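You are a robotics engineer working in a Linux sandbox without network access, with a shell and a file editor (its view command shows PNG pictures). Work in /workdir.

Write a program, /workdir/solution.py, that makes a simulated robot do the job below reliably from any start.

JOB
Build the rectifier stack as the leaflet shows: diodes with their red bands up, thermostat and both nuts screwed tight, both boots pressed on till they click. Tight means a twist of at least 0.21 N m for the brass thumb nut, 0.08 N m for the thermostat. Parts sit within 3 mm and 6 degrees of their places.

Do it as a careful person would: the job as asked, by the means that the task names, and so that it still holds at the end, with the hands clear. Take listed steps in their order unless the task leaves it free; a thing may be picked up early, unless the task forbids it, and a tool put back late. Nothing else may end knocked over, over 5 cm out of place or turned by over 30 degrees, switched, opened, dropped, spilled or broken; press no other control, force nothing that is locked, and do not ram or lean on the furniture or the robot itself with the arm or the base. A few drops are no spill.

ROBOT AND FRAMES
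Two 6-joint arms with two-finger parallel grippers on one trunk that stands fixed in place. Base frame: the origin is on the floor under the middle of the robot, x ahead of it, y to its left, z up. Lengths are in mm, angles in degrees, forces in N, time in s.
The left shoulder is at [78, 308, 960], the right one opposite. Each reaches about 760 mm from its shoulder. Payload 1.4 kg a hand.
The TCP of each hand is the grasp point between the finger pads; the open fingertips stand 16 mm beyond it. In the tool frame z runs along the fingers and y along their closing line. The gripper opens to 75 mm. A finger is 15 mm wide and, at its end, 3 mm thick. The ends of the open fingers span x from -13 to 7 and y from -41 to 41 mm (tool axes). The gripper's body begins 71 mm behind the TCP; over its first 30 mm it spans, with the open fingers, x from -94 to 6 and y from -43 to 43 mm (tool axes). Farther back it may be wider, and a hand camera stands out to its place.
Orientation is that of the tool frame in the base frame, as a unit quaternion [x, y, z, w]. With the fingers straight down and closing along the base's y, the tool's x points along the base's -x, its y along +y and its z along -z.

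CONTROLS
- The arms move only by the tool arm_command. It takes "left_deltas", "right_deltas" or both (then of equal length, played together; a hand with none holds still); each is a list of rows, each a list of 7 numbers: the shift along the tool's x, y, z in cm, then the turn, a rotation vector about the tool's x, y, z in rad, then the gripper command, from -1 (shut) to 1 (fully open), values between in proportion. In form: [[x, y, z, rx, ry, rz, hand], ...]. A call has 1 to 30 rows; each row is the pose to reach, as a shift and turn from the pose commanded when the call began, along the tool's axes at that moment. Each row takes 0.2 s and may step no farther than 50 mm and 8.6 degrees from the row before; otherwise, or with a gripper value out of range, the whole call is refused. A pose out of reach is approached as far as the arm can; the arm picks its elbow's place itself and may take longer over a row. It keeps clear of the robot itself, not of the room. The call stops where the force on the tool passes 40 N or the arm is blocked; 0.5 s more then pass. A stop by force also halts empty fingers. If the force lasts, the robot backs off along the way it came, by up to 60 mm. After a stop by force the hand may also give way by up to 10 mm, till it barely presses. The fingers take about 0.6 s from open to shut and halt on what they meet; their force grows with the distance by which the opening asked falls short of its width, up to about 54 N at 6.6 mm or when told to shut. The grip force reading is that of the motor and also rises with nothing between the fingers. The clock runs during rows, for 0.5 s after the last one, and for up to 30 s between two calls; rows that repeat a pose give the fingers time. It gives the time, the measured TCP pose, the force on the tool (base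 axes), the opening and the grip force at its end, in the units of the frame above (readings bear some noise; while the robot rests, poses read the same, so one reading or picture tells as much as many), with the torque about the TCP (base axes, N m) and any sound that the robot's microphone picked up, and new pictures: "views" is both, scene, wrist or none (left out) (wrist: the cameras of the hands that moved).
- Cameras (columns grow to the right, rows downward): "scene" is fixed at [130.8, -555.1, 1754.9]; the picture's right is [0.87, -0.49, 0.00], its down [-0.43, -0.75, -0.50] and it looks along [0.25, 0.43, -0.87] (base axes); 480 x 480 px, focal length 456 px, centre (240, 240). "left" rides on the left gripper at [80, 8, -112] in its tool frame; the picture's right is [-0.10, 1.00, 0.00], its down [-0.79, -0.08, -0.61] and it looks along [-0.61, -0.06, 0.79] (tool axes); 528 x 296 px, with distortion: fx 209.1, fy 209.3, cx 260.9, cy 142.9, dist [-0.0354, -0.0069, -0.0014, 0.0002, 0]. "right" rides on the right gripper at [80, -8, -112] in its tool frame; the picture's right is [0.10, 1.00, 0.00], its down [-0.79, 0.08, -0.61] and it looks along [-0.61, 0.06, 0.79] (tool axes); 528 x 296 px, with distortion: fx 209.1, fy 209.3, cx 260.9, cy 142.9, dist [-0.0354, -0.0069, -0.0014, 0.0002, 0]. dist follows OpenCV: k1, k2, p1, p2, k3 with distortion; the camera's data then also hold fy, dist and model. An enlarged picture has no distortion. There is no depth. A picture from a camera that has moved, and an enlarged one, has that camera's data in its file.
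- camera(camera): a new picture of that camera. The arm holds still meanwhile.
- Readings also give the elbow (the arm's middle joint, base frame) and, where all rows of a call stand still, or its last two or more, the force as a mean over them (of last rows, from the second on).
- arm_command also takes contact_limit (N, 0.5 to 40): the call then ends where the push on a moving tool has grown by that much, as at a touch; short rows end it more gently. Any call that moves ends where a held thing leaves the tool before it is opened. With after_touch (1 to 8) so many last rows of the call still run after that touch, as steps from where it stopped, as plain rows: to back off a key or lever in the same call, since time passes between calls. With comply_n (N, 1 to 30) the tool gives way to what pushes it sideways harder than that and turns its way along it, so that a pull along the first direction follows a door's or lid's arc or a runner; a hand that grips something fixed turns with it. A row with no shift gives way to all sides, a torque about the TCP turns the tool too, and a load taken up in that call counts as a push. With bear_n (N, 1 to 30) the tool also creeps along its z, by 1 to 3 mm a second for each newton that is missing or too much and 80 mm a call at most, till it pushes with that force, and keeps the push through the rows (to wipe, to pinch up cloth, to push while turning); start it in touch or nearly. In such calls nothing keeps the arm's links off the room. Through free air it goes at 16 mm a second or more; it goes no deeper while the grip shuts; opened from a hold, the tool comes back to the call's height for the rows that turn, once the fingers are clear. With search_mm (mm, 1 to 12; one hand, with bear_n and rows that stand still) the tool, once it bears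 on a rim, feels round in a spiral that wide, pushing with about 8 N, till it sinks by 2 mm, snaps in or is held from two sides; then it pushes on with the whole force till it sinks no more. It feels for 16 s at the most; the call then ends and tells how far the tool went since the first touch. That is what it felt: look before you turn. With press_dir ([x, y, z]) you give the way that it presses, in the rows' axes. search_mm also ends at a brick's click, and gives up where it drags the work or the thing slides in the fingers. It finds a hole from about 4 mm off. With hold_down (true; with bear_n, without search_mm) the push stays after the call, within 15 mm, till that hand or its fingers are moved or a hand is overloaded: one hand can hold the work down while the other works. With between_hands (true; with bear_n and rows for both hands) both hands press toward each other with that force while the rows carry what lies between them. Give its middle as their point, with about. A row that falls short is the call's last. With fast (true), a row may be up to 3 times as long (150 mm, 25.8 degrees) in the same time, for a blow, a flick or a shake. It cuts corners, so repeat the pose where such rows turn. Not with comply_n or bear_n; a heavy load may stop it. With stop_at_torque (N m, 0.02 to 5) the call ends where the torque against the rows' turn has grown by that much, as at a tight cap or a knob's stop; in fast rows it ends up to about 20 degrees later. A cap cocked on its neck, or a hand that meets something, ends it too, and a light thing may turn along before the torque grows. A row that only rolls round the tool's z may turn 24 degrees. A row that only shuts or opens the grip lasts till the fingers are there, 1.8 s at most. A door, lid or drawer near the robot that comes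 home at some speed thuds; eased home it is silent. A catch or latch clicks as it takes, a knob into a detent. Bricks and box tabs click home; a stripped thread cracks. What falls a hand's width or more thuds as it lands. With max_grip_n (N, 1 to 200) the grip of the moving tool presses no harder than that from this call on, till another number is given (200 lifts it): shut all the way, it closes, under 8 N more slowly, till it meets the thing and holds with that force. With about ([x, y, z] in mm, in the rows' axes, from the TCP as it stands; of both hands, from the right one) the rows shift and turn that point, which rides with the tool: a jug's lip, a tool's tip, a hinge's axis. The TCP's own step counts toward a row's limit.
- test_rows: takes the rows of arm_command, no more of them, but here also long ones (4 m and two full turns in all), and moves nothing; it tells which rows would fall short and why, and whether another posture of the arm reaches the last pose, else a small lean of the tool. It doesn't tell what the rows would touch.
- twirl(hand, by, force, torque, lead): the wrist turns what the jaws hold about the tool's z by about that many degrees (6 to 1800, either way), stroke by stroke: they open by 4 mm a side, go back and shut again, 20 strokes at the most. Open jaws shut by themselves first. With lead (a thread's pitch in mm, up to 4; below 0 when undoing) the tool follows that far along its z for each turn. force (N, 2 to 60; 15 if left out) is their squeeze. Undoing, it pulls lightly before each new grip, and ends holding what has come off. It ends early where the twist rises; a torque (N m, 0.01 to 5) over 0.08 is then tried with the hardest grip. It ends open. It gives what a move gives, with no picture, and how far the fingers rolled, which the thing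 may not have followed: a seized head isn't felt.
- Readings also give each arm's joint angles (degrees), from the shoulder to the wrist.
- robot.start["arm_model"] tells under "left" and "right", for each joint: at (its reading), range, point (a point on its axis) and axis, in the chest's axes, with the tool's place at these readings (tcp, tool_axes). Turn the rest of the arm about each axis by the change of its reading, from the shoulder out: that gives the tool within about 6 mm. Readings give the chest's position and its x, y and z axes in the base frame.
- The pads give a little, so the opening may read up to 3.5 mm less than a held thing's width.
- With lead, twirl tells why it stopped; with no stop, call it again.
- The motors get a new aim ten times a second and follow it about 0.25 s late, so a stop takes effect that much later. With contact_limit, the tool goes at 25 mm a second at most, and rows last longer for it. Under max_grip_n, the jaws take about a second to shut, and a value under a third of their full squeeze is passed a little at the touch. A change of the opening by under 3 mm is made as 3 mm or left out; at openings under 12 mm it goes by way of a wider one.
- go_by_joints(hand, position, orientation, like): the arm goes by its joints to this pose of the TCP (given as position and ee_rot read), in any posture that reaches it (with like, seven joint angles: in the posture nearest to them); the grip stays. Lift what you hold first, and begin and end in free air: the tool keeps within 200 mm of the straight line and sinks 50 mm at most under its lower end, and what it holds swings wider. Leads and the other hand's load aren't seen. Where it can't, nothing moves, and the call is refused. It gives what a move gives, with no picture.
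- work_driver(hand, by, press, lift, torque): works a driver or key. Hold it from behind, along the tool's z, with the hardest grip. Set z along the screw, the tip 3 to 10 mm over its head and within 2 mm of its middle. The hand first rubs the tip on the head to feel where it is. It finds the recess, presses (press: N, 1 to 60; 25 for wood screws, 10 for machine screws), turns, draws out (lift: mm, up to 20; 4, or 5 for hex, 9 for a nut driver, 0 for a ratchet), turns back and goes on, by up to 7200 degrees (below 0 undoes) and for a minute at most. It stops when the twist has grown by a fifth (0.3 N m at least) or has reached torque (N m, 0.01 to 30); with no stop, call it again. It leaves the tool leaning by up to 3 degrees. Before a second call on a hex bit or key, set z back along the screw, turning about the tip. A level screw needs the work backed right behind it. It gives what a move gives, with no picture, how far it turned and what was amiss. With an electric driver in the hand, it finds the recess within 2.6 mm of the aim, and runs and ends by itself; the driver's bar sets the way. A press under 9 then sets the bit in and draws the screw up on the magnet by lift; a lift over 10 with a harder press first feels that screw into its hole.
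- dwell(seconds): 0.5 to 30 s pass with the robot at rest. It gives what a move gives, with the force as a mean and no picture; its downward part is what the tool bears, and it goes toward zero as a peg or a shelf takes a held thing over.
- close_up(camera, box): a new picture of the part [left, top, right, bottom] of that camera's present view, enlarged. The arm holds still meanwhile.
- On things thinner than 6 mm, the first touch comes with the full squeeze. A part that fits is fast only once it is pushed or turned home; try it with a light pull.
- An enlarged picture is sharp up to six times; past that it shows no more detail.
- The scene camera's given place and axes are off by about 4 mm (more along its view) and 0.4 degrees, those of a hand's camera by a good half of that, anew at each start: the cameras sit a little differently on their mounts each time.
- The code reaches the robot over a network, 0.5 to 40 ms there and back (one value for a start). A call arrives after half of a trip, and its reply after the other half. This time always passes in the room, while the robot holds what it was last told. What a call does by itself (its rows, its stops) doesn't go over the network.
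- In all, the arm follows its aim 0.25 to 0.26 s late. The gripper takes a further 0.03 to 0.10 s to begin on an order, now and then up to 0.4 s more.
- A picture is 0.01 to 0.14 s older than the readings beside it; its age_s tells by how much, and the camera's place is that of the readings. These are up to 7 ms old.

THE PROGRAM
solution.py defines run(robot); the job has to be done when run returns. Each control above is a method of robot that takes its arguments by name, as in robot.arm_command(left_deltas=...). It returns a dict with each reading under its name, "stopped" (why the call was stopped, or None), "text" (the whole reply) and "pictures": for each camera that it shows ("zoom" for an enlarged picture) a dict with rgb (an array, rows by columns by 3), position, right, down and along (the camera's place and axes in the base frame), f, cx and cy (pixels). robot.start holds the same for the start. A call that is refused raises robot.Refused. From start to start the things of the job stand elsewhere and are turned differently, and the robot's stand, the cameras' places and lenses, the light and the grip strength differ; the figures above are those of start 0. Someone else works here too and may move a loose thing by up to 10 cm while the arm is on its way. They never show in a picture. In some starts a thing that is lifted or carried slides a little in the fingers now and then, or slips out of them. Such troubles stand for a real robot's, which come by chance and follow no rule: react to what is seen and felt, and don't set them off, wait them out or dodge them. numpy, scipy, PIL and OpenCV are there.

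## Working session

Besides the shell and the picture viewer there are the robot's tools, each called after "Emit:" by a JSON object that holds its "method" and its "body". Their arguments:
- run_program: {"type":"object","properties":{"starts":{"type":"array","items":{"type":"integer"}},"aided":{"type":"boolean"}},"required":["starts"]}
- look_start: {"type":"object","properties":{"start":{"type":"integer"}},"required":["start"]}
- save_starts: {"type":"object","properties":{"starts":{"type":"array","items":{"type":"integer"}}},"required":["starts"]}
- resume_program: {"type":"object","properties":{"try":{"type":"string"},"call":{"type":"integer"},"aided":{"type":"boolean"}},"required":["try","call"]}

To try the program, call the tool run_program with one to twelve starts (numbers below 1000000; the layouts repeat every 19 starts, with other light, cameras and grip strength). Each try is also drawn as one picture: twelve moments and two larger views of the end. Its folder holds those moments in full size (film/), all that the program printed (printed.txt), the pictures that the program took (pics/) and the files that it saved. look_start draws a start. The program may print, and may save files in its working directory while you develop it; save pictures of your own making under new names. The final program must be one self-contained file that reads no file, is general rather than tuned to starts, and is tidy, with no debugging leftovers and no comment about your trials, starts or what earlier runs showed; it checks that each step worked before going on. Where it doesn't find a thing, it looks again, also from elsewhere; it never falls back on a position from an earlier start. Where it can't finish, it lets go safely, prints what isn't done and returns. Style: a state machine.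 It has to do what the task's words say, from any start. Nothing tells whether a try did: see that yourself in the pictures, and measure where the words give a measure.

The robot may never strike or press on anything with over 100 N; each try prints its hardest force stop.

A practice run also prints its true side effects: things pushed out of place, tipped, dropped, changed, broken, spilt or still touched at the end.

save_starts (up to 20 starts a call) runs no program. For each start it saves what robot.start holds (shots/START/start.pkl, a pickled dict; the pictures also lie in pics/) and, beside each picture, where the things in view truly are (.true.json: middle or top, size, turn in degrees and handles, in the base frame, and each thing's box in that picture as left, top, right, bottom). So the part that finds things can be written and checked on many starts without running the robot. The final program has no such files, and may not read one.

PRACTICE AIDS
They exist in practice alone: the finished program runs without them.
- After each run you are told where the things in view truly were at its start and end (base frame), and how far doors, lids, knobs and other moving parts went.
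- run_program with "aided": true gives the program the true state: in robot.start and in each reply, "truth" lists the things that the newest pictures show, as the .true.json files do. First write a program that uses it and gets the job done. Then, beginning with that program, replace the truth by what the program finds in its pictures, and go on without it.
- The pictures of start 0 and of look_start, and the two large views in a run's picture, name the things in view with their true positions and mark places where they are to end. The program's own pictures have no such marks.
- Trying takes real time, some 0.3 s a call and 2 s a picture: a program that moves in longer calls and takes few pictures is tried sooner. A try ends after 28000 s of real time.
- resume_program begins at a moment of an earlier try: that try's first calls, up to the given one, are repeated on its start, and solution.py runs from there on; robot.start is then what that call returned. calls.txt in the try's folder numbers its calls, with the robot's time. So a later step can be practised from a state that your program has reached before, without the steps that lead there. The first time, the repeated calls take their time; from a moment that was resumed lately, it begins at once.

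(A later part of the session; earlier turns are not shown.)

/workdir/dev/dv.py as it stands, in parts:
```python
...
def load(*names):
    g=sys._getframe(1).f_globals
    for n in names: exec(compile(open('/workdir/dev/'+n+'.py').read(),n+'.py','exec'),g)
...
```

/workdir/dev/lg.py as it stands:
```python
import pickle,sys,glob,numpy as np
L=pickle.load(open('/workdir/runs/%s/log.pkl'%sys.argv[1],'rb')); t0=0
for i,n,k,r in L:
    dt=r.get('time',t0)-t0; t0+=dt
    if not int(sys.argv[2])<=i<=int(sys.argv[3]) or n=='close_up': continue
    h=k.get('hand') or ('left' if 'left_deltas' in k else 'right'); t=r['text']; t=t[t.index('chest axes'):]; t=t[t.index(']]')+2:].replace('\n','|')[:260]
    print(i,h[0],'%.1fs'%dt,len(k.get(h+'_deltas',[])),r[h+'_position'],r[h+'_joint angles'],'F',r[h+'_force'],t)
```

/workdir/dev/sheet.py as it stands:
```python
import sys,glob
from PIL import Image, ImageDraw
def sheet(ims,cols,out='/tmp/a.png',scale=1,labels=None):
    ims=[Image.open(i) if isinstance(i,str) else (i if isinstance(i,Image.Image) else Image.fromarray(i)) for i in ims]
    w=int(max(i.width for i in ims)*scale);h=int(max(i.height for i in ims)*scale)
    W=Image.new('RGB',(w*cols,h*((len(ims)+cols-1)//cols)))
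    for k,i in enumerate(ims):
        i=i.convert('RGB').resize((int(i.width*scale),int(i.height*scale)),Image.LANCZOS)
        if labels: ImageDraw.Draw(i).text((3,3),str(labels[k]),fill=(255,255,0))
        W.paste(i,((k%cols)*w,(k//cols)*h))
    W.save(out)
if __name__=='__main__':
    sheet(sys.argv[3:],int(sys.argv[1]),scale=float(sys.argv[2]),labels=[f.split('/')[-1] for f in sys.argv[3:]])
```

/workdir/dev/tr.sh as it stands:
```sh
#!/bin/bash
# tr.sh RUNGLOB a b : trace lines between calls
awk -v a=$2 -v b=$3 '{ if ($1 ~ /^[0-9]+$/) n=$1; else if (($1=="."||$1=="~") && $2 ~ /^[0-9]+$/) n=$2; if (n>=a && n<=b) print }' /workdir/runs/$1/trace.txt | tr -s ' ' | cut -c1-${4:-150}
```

View /tmp/a.png

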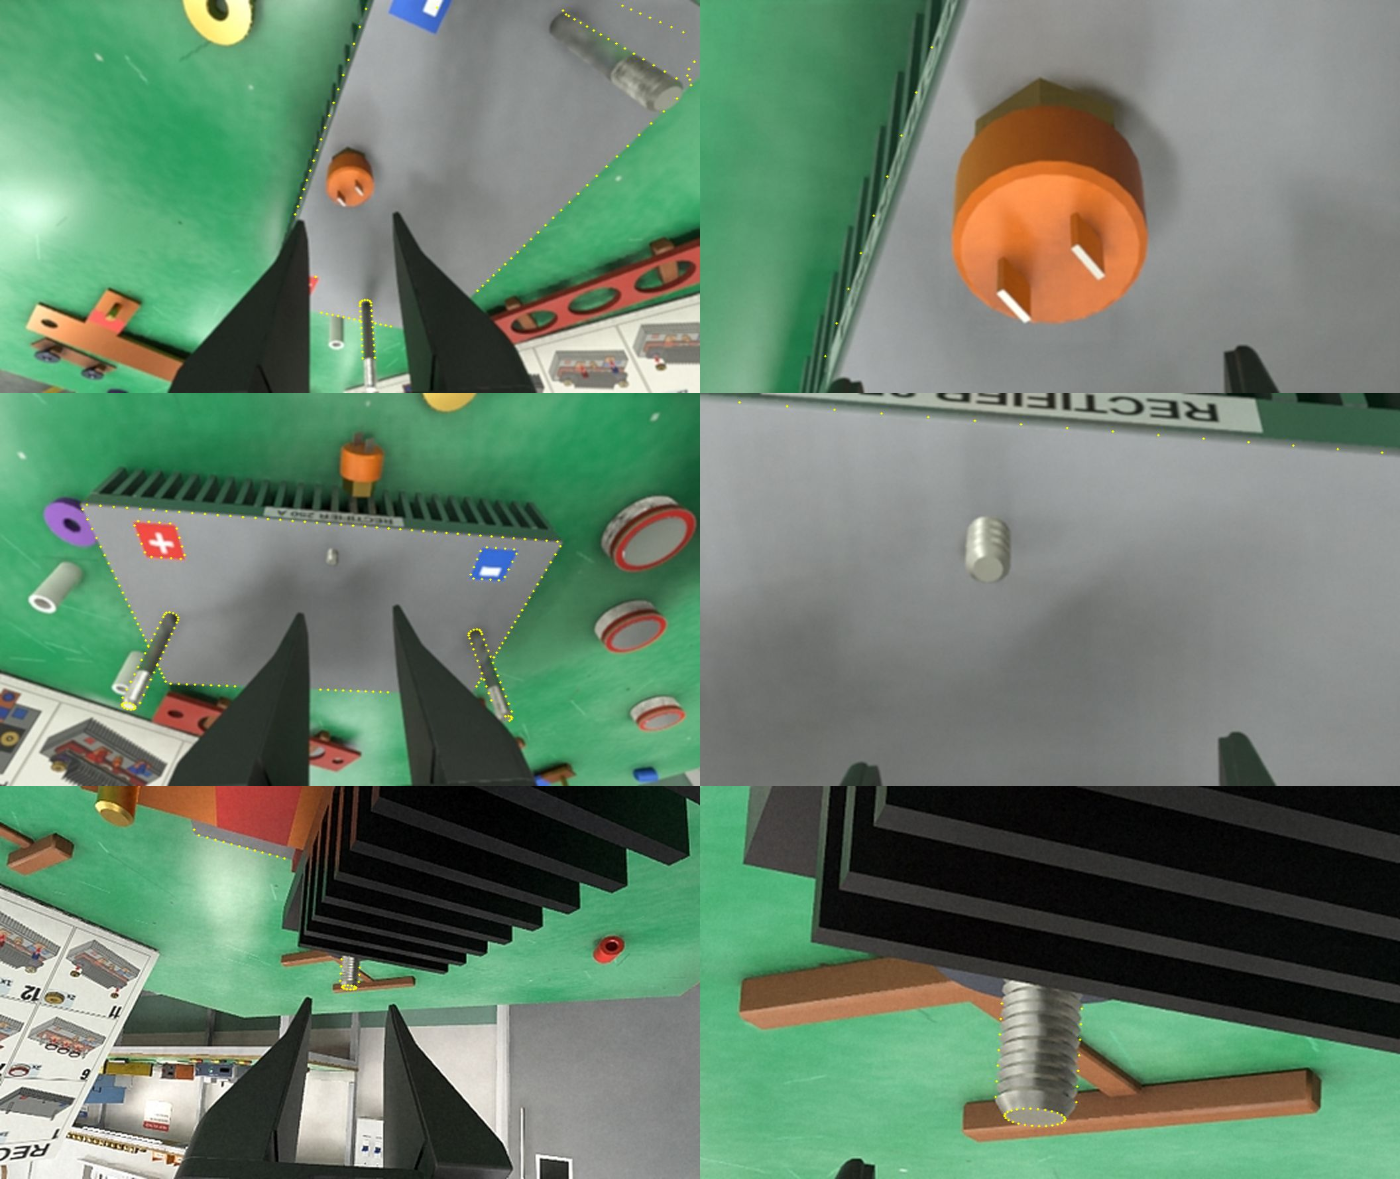

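```bash
cd /workdir/dev; ./tr.sh '037*113' 536 570 170 | grep -v "look_in_hand" | cut -c1-150; python3 lg.py 037_start113 544 555 | cut -c1-120
```

```text
 ~ 539 look_at 0.77/0.81 n221 d [0.90 -1.00 -4.4] r [-0.78 0.58 -0.78]
539 GRASP upper bar
 . 540 r grasp z 752.7 lag [-1.3 -0.01 -1.2] [0.10 0.30 0.10] F [6 0 -1] tq -0.01 gap 63.1 
 . 541 r grasp z 752.4 lag [-0.65 -0.39 1.8] [0.20 -0.00 0.40] F [-4 1 2] tq -0.01 gap 63.1 
 . 542 r grip z 751.4 lag [-1.1 0.61 0.75] [0.40 -0.10 0.00] F [9 -1 1] tq 0.04 gap 49.4 
 . 543 r rise z 770.6 lag [-7.0 -1.8 -10.1] [-0.70 2.2 -0.30] F [0 0 -6] tq -0.03 gap 49.4 
543 CARRY upper bar
545 ALIGN upper bar
 ~ 547 look_at_base 0.65/0.68 n113 d [-2.2 4.9 0.19] r [-0.18 0.13 -0.04]
 . 548 r hover z 858.2 lag [26.6 -18.6 -8.6] [-5.9 -4.3 -6.4] F [1 -6 -4] tq -0.97 gap 49.4 
 TROUBLE the upper bar is caught
548 RECOVER upper bar
 . 549 r recover z 879.5 lag [-0.79 -7.4 -8.8] [-2.1 0.90 -1.2] F [0 0 -6] tq -0.11 gap 49.4 
549 CARRY upper bar
551 ALIGN upper bar
 ~ 553 look_at_base 0.74/0.75 n176 d [-0.31 -0.03 0.69] r [0.26 0.27 0.72]
 . 554 r hover z 858.7 lag [27.7 -20.8 -11.3] [-6.7 -4.2 -7.2] F [7 -4 -3] tq -0.98 gap 49.4 
 TROUBLE the upper bar is caught
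554 RECOVER upper bar
 . 555 r recover z 879.7 lag [-0.60 -5.6 -9.0] [-2.4 0.80 -1.3] F [0 -1 -5] tq -0.08 gap 49.8 
555 CARRY upper bar
557 ALIGN upper bar
 ~ 559 look_at_base 0.67/0.68 n305 d [2.4 -0.01 0.03] r [0.22 -0.30 -0.31]
 . 560 r hover z 861.0 lag [-3.0 -6.7 -10.0] [-2.8 1.7 -1.3] F [4 1 -5] tq 0.00 gap 49.8 
560 ALIGN upper bar
 ~ 562 look_at_base 0.66/0.67 n340 d [0.17 -0.01 0.99] r [0.22 -0.29 0.00]
562 INSERT upper bar
 . 563 r hover z 857.0 lag [-2.4 -5.3 -10.0] [-2.5 1.5 -1.4] F [0 0 -3] tq 0.00 gap 49.8 
 . 564 r insert z 849.3 lag [-3.1 -6.5 -10.1] [-2.6 1.7 -1.5] F [0 0 -3] tq -0.05 gap 49.8 
 . 566 r hover z 832.9 lag [-3.9 -6.4 -9.5] [-2.6 1.7 -1.5] F [-1 0 -3] tq 0.00 gap 49.8 
566 ALIGN upper bar
 ~ 568 look_at_base 0.63/0.63 n270 d [-0.75 -0.98 1.2] r [0.25 -0.02 -0.23]
568 INSERT upper bar
 . 569 r hover z 828.5 lag [-2.1 -5.4 -10.3] [-2.9 0.90 -1.4] F [-4 1 -3] tq -0.04 gap 49.8 
 . 570 r wiggle z 825.2 lag [1.1 -5.0 -9.1] [-2.4 -0.30 -1.2] F [5 2 -6] tq 0.12 gap 49.4 
545 r 5.8s 21 [452.7, -42.8, 865.6] [25.8, 28.2, 0.0, 102.3, 17.6, 58.4, -43.9] F [3.2, -1.9, -1.8] 
548 r 3.1s 7 [450.4, -35.3, 859.8] [25.5, 28.9, 0.0, 104.4, 13.1, 55.0, -42.8] F [1.3, -5.5, -3.7] 
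549 r 2.5s 10 [449.7, -42.8, 881.0] [25.4, 26.5, 0.0, 101.4, 20.2, 57.1, -42.8] F [0.0, -0.4, -6.2] 
551 r 1.7s 2 [450.1, -42.1, 862.2] [23.3, 27.6, 0.0, 108.2, 8.0, 50.6, -42.3] F [1.4, -1.8, -2.3] 
554 r 3.1s 7 [451.6, -36.8, 860.2] [23.4, 28.4, 0.0, 108.6, 5.7, 49.0, -43.0] F [6.7, -3.7, -2.9] 
555 r 2.5s 10 [451.1, -42.5, 881.2] [23.5, 25.7, 0.0, 105.7, 13.0, 51.4, -42.9] F [-0.1, -0.6, -5.1] 
```

```bash
cd /workdir/dev; ./tr.sh '037*110' 398 488 170 | grep -v "anchor" | cut -c1-170;  ./tr.sh '037*110' 219 226 190
```

```text
 ~ 398 look_at_base 0.92/0.92 n127 d [0.21 -0.26 0.73] r [0.05 -0.11 -0.03]
 ~ 398 verify 0.88/0.90 n219 d [0.64 -0.93 -0.05] r [-0.07 -0.06 0.03]
 CHECK 0.88 0.79 [0.52 -1.0 -0.05] 0.04 0.09
398 CHOOSE_PART 
398 PLAN upper heat sink
 move drag left lean 47 w 8.2 cost 18.1 from [776 188 726] r 725 to [672 248 726]
398 INSPECT upper heat sink
 . 399 r follow_route z 999.2 lag [-0.36 -0.52 -0.80] [-0.10 0.20 -0.10] F [0 -1 0] tq 0.02 gap 59.5 stops so far: 1, the hardest at 40 N
 . 401 l follow_route z 782.4 lag [-0.08 -0.65 -1.3] [-0.00 0.20 0.10] F [-2 0 -1] tq 0.04 gap 18.1 stops so far: 1, the hardest at 40 N
 ~ 402 look_at 0.70/0.75 n726 d [3.5 7.3 1.1] r [0.86 -0.20 0.46]
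402 GRASP upper heat sink
 . 403 l grasp z 754.4 lag [-1.3 -0.48 -2.5] [0.00 0.30 -0.10] F [6 -1 -1] tq -0.02 gap 18.1 stops so far: 1, the hardest at 40 N
 . 404 l grasp z 754.0 lag [1.5 -0.79 1.7] [-0.00 -0.30 -0.20] F [3 -2 1] tq 0.00 gap 18.1 stops so far: 1, the hardest at 40 N
 . 405 l grip z 753.1 lag [0.87 -0.79 0.72] [-0.10 -0.20 -0.20] F [2 -1 -1] tq 0.01 gap 18.1 stops so far: 1, the hardest at 40 N
 . 406 l rise z 788.4 lag [-0.42 -0.25 -2.1] [-0.10 0.10 -0.20] F [-4 0 0] tq -0.04 gap 18.1 stops so far: 1, the hardest at 40 N
406 PLAN upper heat sink
 move drag left lean 45 w 8.2 cost 21.5 from [772 196 730] r 719 to [668 256 730]
406 INSPECT upper heat sink
 . 407 l follow_route z 792.9 lag [2.9 -0.13 4.3] [0.10 -1.1 0.10] F [-8 0 1] tq 0.04 gap 18.1 stops so far: 1, the hardest at 40 N
 ~ 408 look_at 0.12/0.15 n709 d [0.72 -2.2 -3.3] r [-0.94 -2.7 -0.16]
408 SEARCH upper heat sink
 . 410 l follow_route z 929.8 lag [0.69 1.00 -0.18] [0.20 -0.10 0.30] F [5 -2 2] tq 0.03 gap 0.80 stops so far: 1, the hardest at 40 N
 . 412 l follow_route z 928.8 lag [-0.94 0.06 -1.2] [-0.20 0.10 -0.10] F [4 0 1] tq 0.02 gap 0.80 stops so far: 1, the hardest at 40 N
413 SURVEY 
 . 414 l follow_route z 999.3 lag [-0.31 -0.18 -0.73] [-0.00 0.20 -0.40] F [-1 -1 -1] tq 0.01 gap 0.80 stops so far: 1, the hardest at 40 N
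 . 416 r swing z 999.5 lag [-0.56 -0.52 -0.50] [-0.10 0.20 -0.10] F [1 0 0] tq 0.01 gap 59.5 stops so far: 1, the hardest at 40 N
 . 418 l swing z 999.2 lag [-0.42 -0.53 -0.84] [-0.00 0.20 0.00] F [-1 -1 -2] tq 0.01 gap 0.80 stops so far: 1, the hardest at 40 N
 . 420 l swing z 1000.5 lag [0.10 0.90 0.54] [0.20 -0.10 0.40] F [-2 -1 -1] tq -0.01 gap 0.80 stops so far: 1, the hardest at 40 N
 . 422 l swing z 1000.1 lag [0.10 0.13 0.14] [0.10 -0.00 0.20] F [0 0 0] tq 0.03 gap 0.80 stops so far: 1, the hardest at 40 N
 . 424 l swing z 999.8 lag [0.43 -0.58 -0.29] [0.10 0.10 0.30] F [3 -1 0] tq -0.05 gap 0.80 stops so far: 1, the hardest at 40 N
 . 426 l swing z 960.4 lag [0.67 -0.92 0.51] [-0.30 -0.30 -0.10] F [4 -2 2] tq 0.04 gap 0.80 stops so far: 1, the hardest at 40 N
 . 428 l swing z 959.7 lag [0.50 0.14 -0.19] [-0.10 -0.30 -0.10] F [-5 0 -1] tq -0.06 gap 0.80 stops so far: 1, the hardest at 40 N
 . 430 l swing z 958.9 lag [-0.15 0.06 -1.1] [-0.00 -0.10 -0.20] F [-8 -1 -3] tq -0.02 gap 0.80 stops so far: 1, the hardest at 40 N
 . 432 l swing z 960.0 lag [0.72 -0.64 -0.10] [-0.20 0.10 -0.40] F [3 1 1] tq -0.01 gap 0.80 stops so far: 1, the hardest at 40 N
 . 434 l swing z 960.5 lag [-0.78 -1.4 0.44] [-0.00 0.30 -0.00] F [4 5 3] tq 0.00 gap 0.80 stops so far: 1, the hardest at 40 N
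 . 436 l swing z 1000.2 lag [0.39 -0.48 0.17] [-0.20 0.00 -0.40] F [0 4 1] tq 0.02 gap 0.80 stops so far: 1, the hardest at 40 N
 . 438 r swing z 999.4 lag [0.22 0.36 -0.65] [-0.00 0.20 -0.10] F [-1 2 -2] tq 0.01 gap 0.00 stops so far: 1, the hardest at 40 N
 . 440 r swing z 999.6 lag [-0.48 0.72 -0.42] [-0.00 -0.10 -0.10] F [-1 1 -2] tq 0.00 gap 0.00 stops so far: 1, the hardest at 40 N
 . 442 r swing z 1000.3 lag [-0.08 -0.32 0.35] [-0.10 -0.10 -0.20] F [3 0 0] tq -0.02 gap 0.00 stops so far: 1, the hardest at 40 N
 . 444 r swing z 999.6 lag [0.02 -0.59 -0.44] [-0.10 0.30 -0.10] F [4 2 1] tq -0.05 gap 0.00 stops so far: 1, the hardest at 40 N
 . 446 r swing z 960.8 lag [0.85 -0.60 0.85] [0.10 -0.20 0.10] F [3 1 2] tq -0.01 gap 0.00 stops so far: 1, the hardest at 40 N
 . 448 r swing z 960.0 lag [-0.58 0.75 0.04] [-0.00 -0.10 0.20] F [-3 0 0] tq -0.02 gap 0.00 stops so far: 1, the hardest at 40 N
 . 450 r swing z 960.5 lag [0.07 -0.10 0.56] [0.10 -0.10 0.00] F [-1 0 -1] tq -0.01 gap 0.00 stops so far: 1, the hardest at 40 N
 . 452 r swing z 959.6 lag [-0.01 0.31 -0.51] [0.30 0.30 0.00] F [0 2 -1] tq 0.00 gap 0.00 stops so far: 1, the hardest at 40 N
 . 454 r swing z 958.8 lag [0.22 0.41 -1.2] [0.20 0.10 -0.00] F [-4 4 -2] tq 0.04 gap 0.00 stops so far: 1, the hardest at 40 N
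 . 456 r swing z 999.1 lag [-0.06 1.1 -0.90] [-0.00 -0.10 0.10] F [2 -3 2] tq -0.04 gap 0.00 stops so far: 1, the hardest at 40 N
 ~ 456 look_at_base 0.65/0.66 n255 d [0.25 1.4 1.8] r [0.10 -0.20 0.45]
 found lowerh[335,-73]0.00 locato[335,-73]0.84 lowerb[335,-73]0.58 diode[335,-73]0.78 sleeve[431,-60]0.78 thermo[342,-125]0.71 diode[388,-65]0.64 diode[283,-80]0.64 sleev
 cpu 11.7
456 SITE_BASE 
 base [335 -73 730] 7.7 None
456 CHOOSE_PART 
456 PLAN upper heat sink
 move drag left lean 44 w 8.2 cost 16.8 from [765 195 732] r 712 to [661 255 732]
 cpu 9.8
456 INSPECT upper heat sink
 . 458 l follow_route z 786.1 lag [-3.4 0.04 -5.8] [0.20 0.90 0.10] F [1 -1 -1] tq 0.05 gap 17.8 stops so far: 1, the hardest at 40 N
 ~ 459 look_at 0.40/0.45 n715 d [1.3 0.74 5.0] r [1.2 0.60 -1.8]
459 SEARCH upper heat sink
 . 461 l follow_route z 928.5 lag [0.68 0.64 -1.4] [0.00 -0.20 0.20] F [5 -2 2] tq 0.01 gap 0.00 stops so far: 1, the hardest at 40 N
 . 463 l follow_route z 930.1 lag [0.61 -0.58 0.11] [-0.10 -0.20 -0.00] F [-3 1 -1] tq -0.03 gap 0.00 stops so far: 1, the hardest at 40 N
 at [768 184 733] 0.50
464 PLAN upper heat sink
 move drag left lean 46 w 8.2 cost 18.8 from [768 184 733] r 717 to [681 234 733]
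 cpu 10.6
464 INSPECT upper heat sink
 . 465 l follow_route z 793.8 lag [-1.1 -0.34 0.41] [-0.20 0.30 -0.20] F [4 -1 0] tq -0.02 gap 18.1 stops so far: 1, the hardest at 40 N
 ~ 466 look_at 0.42/0.52 n677 d [4.5 6.6 -5.0] r [-2.1 0.64 -2.2]
466 SEARCH upper heat sink
 . 468 l follow_route z 929.1 lag [0.54 0.45 -0.93] [0.10 0.10 0.40] F [4 -2 1] tq 0.00 gap 0.00 stops so far: 1, the hardest at 40 N
 . 470 l follow_route z 930.6 lag [0.19 0.56 0.65] [-0.10 -0.30 -0.10] F [-4 0 -1] tq -0.01 gap 0.00 stops so far: 1, the hardest at 40 N
 at [759 192 733] 0.51
471 PLAN upper heat sink
 move drag left lean 44 w 8.2 cost 17.7 from [759 192 733] r 707 to [672 242 733]
 cpu 10.0
471 INSPECT upper heat sink
 . 472 l follow_route z 794.4 lag [0.61 -0.78 1.1] [0.10 -0.10 -0.20] F [2 0 1] tq -0.04 gap 18.1 stops so far: 1, the hardest at 40 N
 ~ 473 look_at 0.39/0.43 n681 d [4.7 -1.8 -2.6] r [-2.2 2.2 -1.8]
473 SEARCH upper heat sink
 . 475 l follow_route z 929.1 lag [0.85 -0.13 -1.0] [0.20 0.20 0.10] F [8 -3 2] tq 0.01 gap 0.00 stops so far: 1, the hardest at 40 N
 . 477 l follow_route z 930.3 lag [0.38 0.43 0.32] [-0.30 -0.20 -0.40] F [-3 0 -1] tq 0.01 gap 0.00 stops so far: 1, the hardest at 40 N
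 at [768 194 731] 0.53
478 PLAN upper heat sink
 move drag left lean 45 w 8.2 cost 21.0 from [768 194 731] r 716 to [664 254 731]
 cpu 10.6
478 INSPECT upper heat sink
 . 479 l follow_route z 791.4 lag [0.47 -0.34 0.13] [-0.10 -0.00 0.00] F [-9 1 0] tq -0.03 gap 18.1 stops so far: 1, the hardest at 40 N
 ~ 480 look_at 0.52/0.56 n700 d [4.5 3.9 0.60] r [-1.3 0.59 -3.2]
480 PLAN upper heat sink
 move drag left lean 47 w 8.2 cost 18.7 from [778 189 732] r 726 to [674 249 732]
 cpu 11.2
480 INSPECT upper heat sink
 . 481 l follow_route z 778.2 lag [-6.0 -0.09 -12.5] [0.20 1.9 0.00] F [6 -2 0] tq 0.00 gap 18.1 stops so far: 2, the hardest at 40 N|stopped in row 1 (left hand): the fo
 TROUBLE stopped in row 1 (left hand): the force on the tool passed its limit at 40 N (the readings are from after the stop); the commanded pose is now the measured one
481 RECOVER upper heat sink
 . 482 l grip z 781.8 lag [2.1 0.40 3.8] [-0.00 -0.60 0.10] F [-12 2 1] tq -0.02 gap 18.1 stops so far: 2, the hardest at 40 N
 . 483 l rise z 771.9 lag [-8.5 1.2 -52.3] [0.40 2.8 0.00] F [-8 1 -1] tq 0.05 gap 18.1 stops so far: 3, the hardest at 40 N|stopped in row 4 (left hand): the force on th
484 SEARCH upper heat sink
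 . 486 l follow_route z 789.3 lag [211.9 151.6 -128.1] [2.8 -34.5 50.0] F [-9 2 1] tq 0.00 gap 0.00 stops so far: 4, the hardest at 40 N|stopped in row 5 (left hand): the
 at [778 189 732] 0.53
 TROUBLE stopped in row 5 (left hand): the force on the tool passed its limit at 40 N (the readings are from after the stop); the commanded pose is now the measured one
486 RECOVER upper heat sink
 . 487 l grip z 779.7 lag [-4.0 0.70 -10.0] [0.20 1.0 0.50] F [8 -2 -2] tq 0.00 gap 18.1 stops so far: 5, the hardest at 40 N|stopped in row 3 (left hand): the force on t
 . 488 l rise z 787.3 lag [-5.6 1.2 -38.1] [0.10 1.6 -0.00] F [8 -1 -3] tq -0.02 gap 18.1 stops so far: 6, the hardest at 40 N|stopped in row 5 (left hand): the force on 
 ~ 221 look_at 0.81/0.86 n232 d [6.8 -1.6 -3.2] r [0.02 0.57 -0.04]
221 GRASP lower bar
 . 222 l grasp z 762.8 lag [-1.5 0.08 1.5] [0.00 0.10 0.30] F [-8 3 1] tq -0.02 gap 64.0 
 . 223 l grasp z 755.6 lag [1.5 -0.09 0.22] [0.00 -0.20 -0.10] F [-7 2 1] tq 0.00 gap 64.0 
 . 224 l grip z 756.1 lag [2.0 -1.2 0.82] [-0.10 -0.40 -0.30] F [7 -2 3] tq -0.03 gap 49.6 
 . 225 l rise z 759.4 lag [-11.0 3.5 -27.4] [1.0 2.8 -0.20] F [-6 3 -9] tq 0.03 gap 49.6 stops so far: 1, the hardest at 40 N|stopped in row 7 (left hand): the force on the tool passed its l
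 TROUBLE the lower bar did not come up
225 RECOVER lower bar
 . 226 l recover z 793.0 lag [2.8 -0.99 4.2] [-0.50 -1.5 -0.00] F [-6 3 -6] tq 0.03 gap 49.6 stops so far: 1, the hardest at 40 N
226 CARRY lower bar
```

```bash
cd /workdir/dev; python3 lg.py 037_start110 222 226 | cut -c1-130; python3 lg.py 037_start110 401 407 | cut -c1-130;  python3 lg.py 037_start110 479 500 | cut -c1-130; cat > /tmp/j3.py <<'E'
import pickle,glob,numpy as np
rows=[]
for f in sorted(glob.glob('/workdir/runs/03[3-7]*/log.pkl')):
    L=pickle.load(open(f,'rb'))
    for n,name,k,r in L:
        if name!='arm_command': continue
        h='left' if 'left_deltas' in k else 'right'
        rows.append((r[h+'_joint angles'][3],np.linalg.norm(r[h+'_force']),'force on the tool passed' in (r['stopped'] or '')))
a=np.array(rows)
for lo in range(14,50,3):
    m=(a[:,0]>=lo)&(a[:,0]<lo+3)
    if m.any(): print(lo,m.sum(),np.percentile(a[m,1],[50,90,100]).round(),int(a[m,2].sum()))
E
python3 /tmp/j3.py; python3 sheet.py 2 0.6 ../runs/037_start110/o0402_look_at.jpg ../runs/037_start110/o0408_look_at.jpg ../runs/037_start110/o0459_look_at.jpg ../runs/037_start110/o0480_look_at.jpg
```

```text
222 l 2.5s 7 [584.5, 123.9, 771.3] [18.6, 74.6, 0.0, 32.3, 64.9, 75.6, -79.8] F [-8.4, 3.1, 0.8] 
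223 l 0.9s 2 [588.1, 123.6, 764.3] [18.5, 76.4, 0.0, 30.4, 64.9, 75.5, -80.4] F [-6.9, 1.8, 1.2] 
224 l 1.3s 3 [588.6, 122.5, 764.9] [18.6, 76.2, 0.0, 30.6, 64.6, 75.5, -80.4] F [7.3, -1.9, 2.9] 
225 l 2.1s 7 [575.3, 127.5, 766.7] [18.5, 76.5, 0.0, 29.3, 69.0, 75.5, -80.4] F [-5.9, 2.6, -9.3] |stops so far: 1, the hardest at
226 l 2.1s 8 [577.8, 126.8, 800.9] [18.5, 72.8, 0.0, 29.3, 71.2, 75.5, -80.5] F [-6.1, 2.8, -5.7] |stops so far: 1, the hardest at
401 l 7.0s 26 [726.6, 272.9, 803.2] [7.7, 76.4, 0.0, 34.4, 23.6, 119.1, 29.1] F [-1.6, 0.1, -0.9] |stops so far: 1, the hardest at
403 l 2.4s 6 [721.0, 280.9, 775.1] [7.2, 75.7, 0.0, 42.8, 15.3, 119.7, 28.3] F [6.3, -0.6, -1.2] |stops so far: 1, the hardest at 
404 l 1.1s 2 [724.4, 280.5, 775.0] [7.2, 76.5, 0.0, 41.6, 15.0, 119.7, 28.3] F [2.6, -1.5, 0.6] |stops so far: 1, the hardest at 4
405 l 1.1s 3 [723.8, 280.5, 774.0] [7.2, 76.5, 0.0, 41.6, 15.1, 119.7, 28.3] F [1.7, -1.3, -0.7] |stops so far: 1, the hardest at 
406 l 1.9s 7 [722.2, 281.1, 809.2] [7.2, 72.6, 0.0, 41.3, 19.7, 119.7, 28.3] F [-3.9, 0.3, -0.5] |stops so far: 1, the hardest at 
407 l 8.1s 1 [726.0, 281.3, 813.5] [6.8, 76.9, 0.0, 30.4, 28.1, 118.2, 29.2] F [-7.6, 0.5, 0.9] |stops so far: 1, the hardest at 4
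479 l 14.6s 13 [718.8, 278.0, 811.3] [7.3, 75.9, 0.0, 32.0, 29.2, 119.2, 30.0] F [-8.7, 1.0, 0.4] |stops so far: 1, the hardest at
481 l 13.2s 1 [726.1, 277.1, 798.7] [7.0, 78.8, 0.0, 29.6, 27.1, 117.4, 26.7] F [6.2, -1.5, -0.5] |stops so far: 2, the hardest at
482 l 1.1s 3 [728.2, 277.5, 802.5] [7.0, 78.6, 0.0, 29.5, 26.8, 117.5, 26.7] F [-11.5, 1.7, 0.7] |stops so far: 2, the hardest at 
483 l 1.5s 7 [717.0, 278.4, 791.4] [7.0, 78.9, 0.0, 29.6, 29.8, 117.4, 26.6] F [-7.5, 0.9, -1.2] |stops so far: 3, the hardest at 
484 l 0.7s 0 [715.7, 278.4, 789.2] [7.1, 79.0, 0.0, 29.9, 29.7, 117.5, 26.6] F [6.8, -0.5, -1.4] |stops so far: 3, the hardest at 
486 l 1.5s 16 [706.0, 271.5, 807.8] [7.5, 76.4, 0.0, 29.6, 34.8, 116.2, 25.4] F [-9.3, 2.0, 1.1] |stops so far: 4, the hardest at 
487 l 1.2s 3 [702.0, 272.2, 797.8] [7.6, 77.2, 0.0, 29.6, 35.3, 116.4, 25.8] F [8.4, -1.9, -1.9] |stops so far: 5, the hardest at 
488 l 1.4s 7 [695.6, 273.5, 804.7] [7.5, 76.2, 0.0, 29.4, 38.1, 116.4, 25.8] F [8.0, -0.8, -2.9] |stops so far: 6, the hardest at 
489 l 0.7s 0 [694.5, 274.1, 804.1] [7.5, 75.6, 0.0, 30.7, 37.5, 116.4, 25.7] F [5.9, -1.2, -0.1] |stops so far: 6, the hardest at 
491 l 3.4s 14 [495.5, 119.8, 936.5] [22.7, 46.9, 0.0, 47.7, 72.8, 90.4, -1.5] F [6.0, -2.2, 1.2] |stops so far: 6, the hardest at 
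493 l 2.9s 11 [528.7, 346.1, 934.9] [-5.1, 47.0, 0.0, 47.8, 72.8, 91.0, -1.6] F [-6.6, -0.8, -2.4] |stops so far: 6, the hardest a
495 l 4.9s 18 [146.8, 571.2, 1006.7] [-71.0, 7.2, 0.0, 90.2, 76.7, 92.1, -0.6] F [-0.1, -0.1, -0.5] |stops so far: 6, the hardest 
496 r 0.7s 0 [151.7, -563.4, 1004.1] [-71.6, 7.1, 0.0, 90.9, 77.5, 89.2, 1.9] F [0.4, -0.4, -0.9] |stops so far: 6, the hardest at
497 r 0.8s 1 [151.8, -564.2, 1005.5] [-71.6, 7.2, 0.0, 90.5, 77.6, 89.2, 1.9] F [-0.5, 2.5, -1.1] |stops so far: 6, the hardest at
498 l 0.7s 0 [146.6, 571.1, 1006.5] [-71.1, 7.2, 0.0, 90.2, 76.7, 92.1, -0.7] F [0.2, 0.2, -0.1] |stops so far: 6, the hardest at 
499 l 2.1s 8 [257.9, 489.0, 1003.2] [-42.4, 5.3, 0.0, 93.1, 76.4, 91.9, -0.8] F [-2.3, -0.5, -2.4] |stops so far: 6, the hardest a
17 1 [5. 5. 5.] 0
20 1 [4. 4. 4.] 0
23 7 [6. 7. 7.] 0
26 29 [ 8. 11. 18.] 0
29 77 [ 8. 11. 18.] 16
32 77 [ 7. 11. 20.] 0
35 92 [ 6.  9. 12.] 0
38 116 [ 5. 10. 13.] 0
41 108 [ 4.  9. 12.] 0
44 125 [ 5.  9. 13.] 0
47 167 [ 5.  8. 12.] 0
```

View /tmp/a.png

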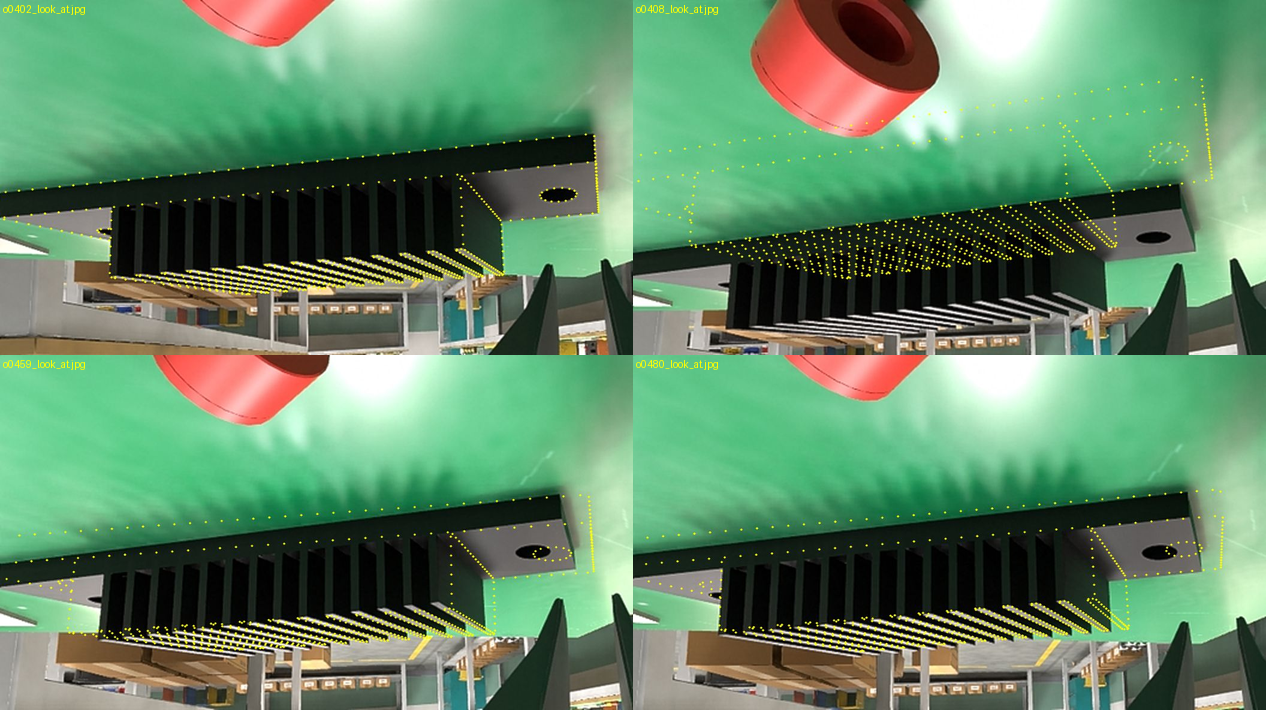

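```bash
cd /workdir/dev; wc -l *.py
```

```text
   167 arm.py
   207 arm_overhead.py
    35 c1.py
    37 c2.py
    14 c3.py
    36 c4.py
    27 calviews.py
    30 data.py
    45 dimfit.py
    18 dv.py
    12 e1.py
    32 e2.py
    23 e3.py
    35 e4.py
    42 e5.py
    16 e6.py
     9 ed.py
    13 exp.py
    45 exp_lib.py
    22 fake.py
   305 find.py
   343 fit.py
   209 hand.py
   775 job.py
   613 job_v1.py
   712 job_v2.py
   145 kin.py
    19 kin0.py
   123 kin_old.py
     7 lg.py
    11 logp.py
    18 m1.py
    11 mkscene.py
    14 mkstate.py
    25 off.py
   154 parts.py
    12 parts0.py
   565 plan.py
    10 q.py
    14 rl.py
    13 sheet.py
    16 t1.py
    38 t2.py
     5 t3.py
     6 t4.py
    36 t5.py
    25 t6.py
     9 t_base.py
    20 t_body.py
    14 t_body2.py
    14 t_body3.py
    68 t_dims.py
    19 t_find.py
    37 t_fric.py
    22 t_fuse.py
    19 t_hand.py
    16 t_kin.py
    17 t_lag.py
    22 t_lay.py
    13 t_m2.py
    13 t_map.py
    36 t_plan.py
   106 trace.py
    16 x1.py
    16 x10.py
    19 x11.py
    28 x12.py
    22 x2.py
    14 x3.py
    19 x4.py
    15 x5.py
    49 x6.py
    42 x7.py
    24 x8.py
    17 x9.py
   113 xlib.py
  5928 total
```

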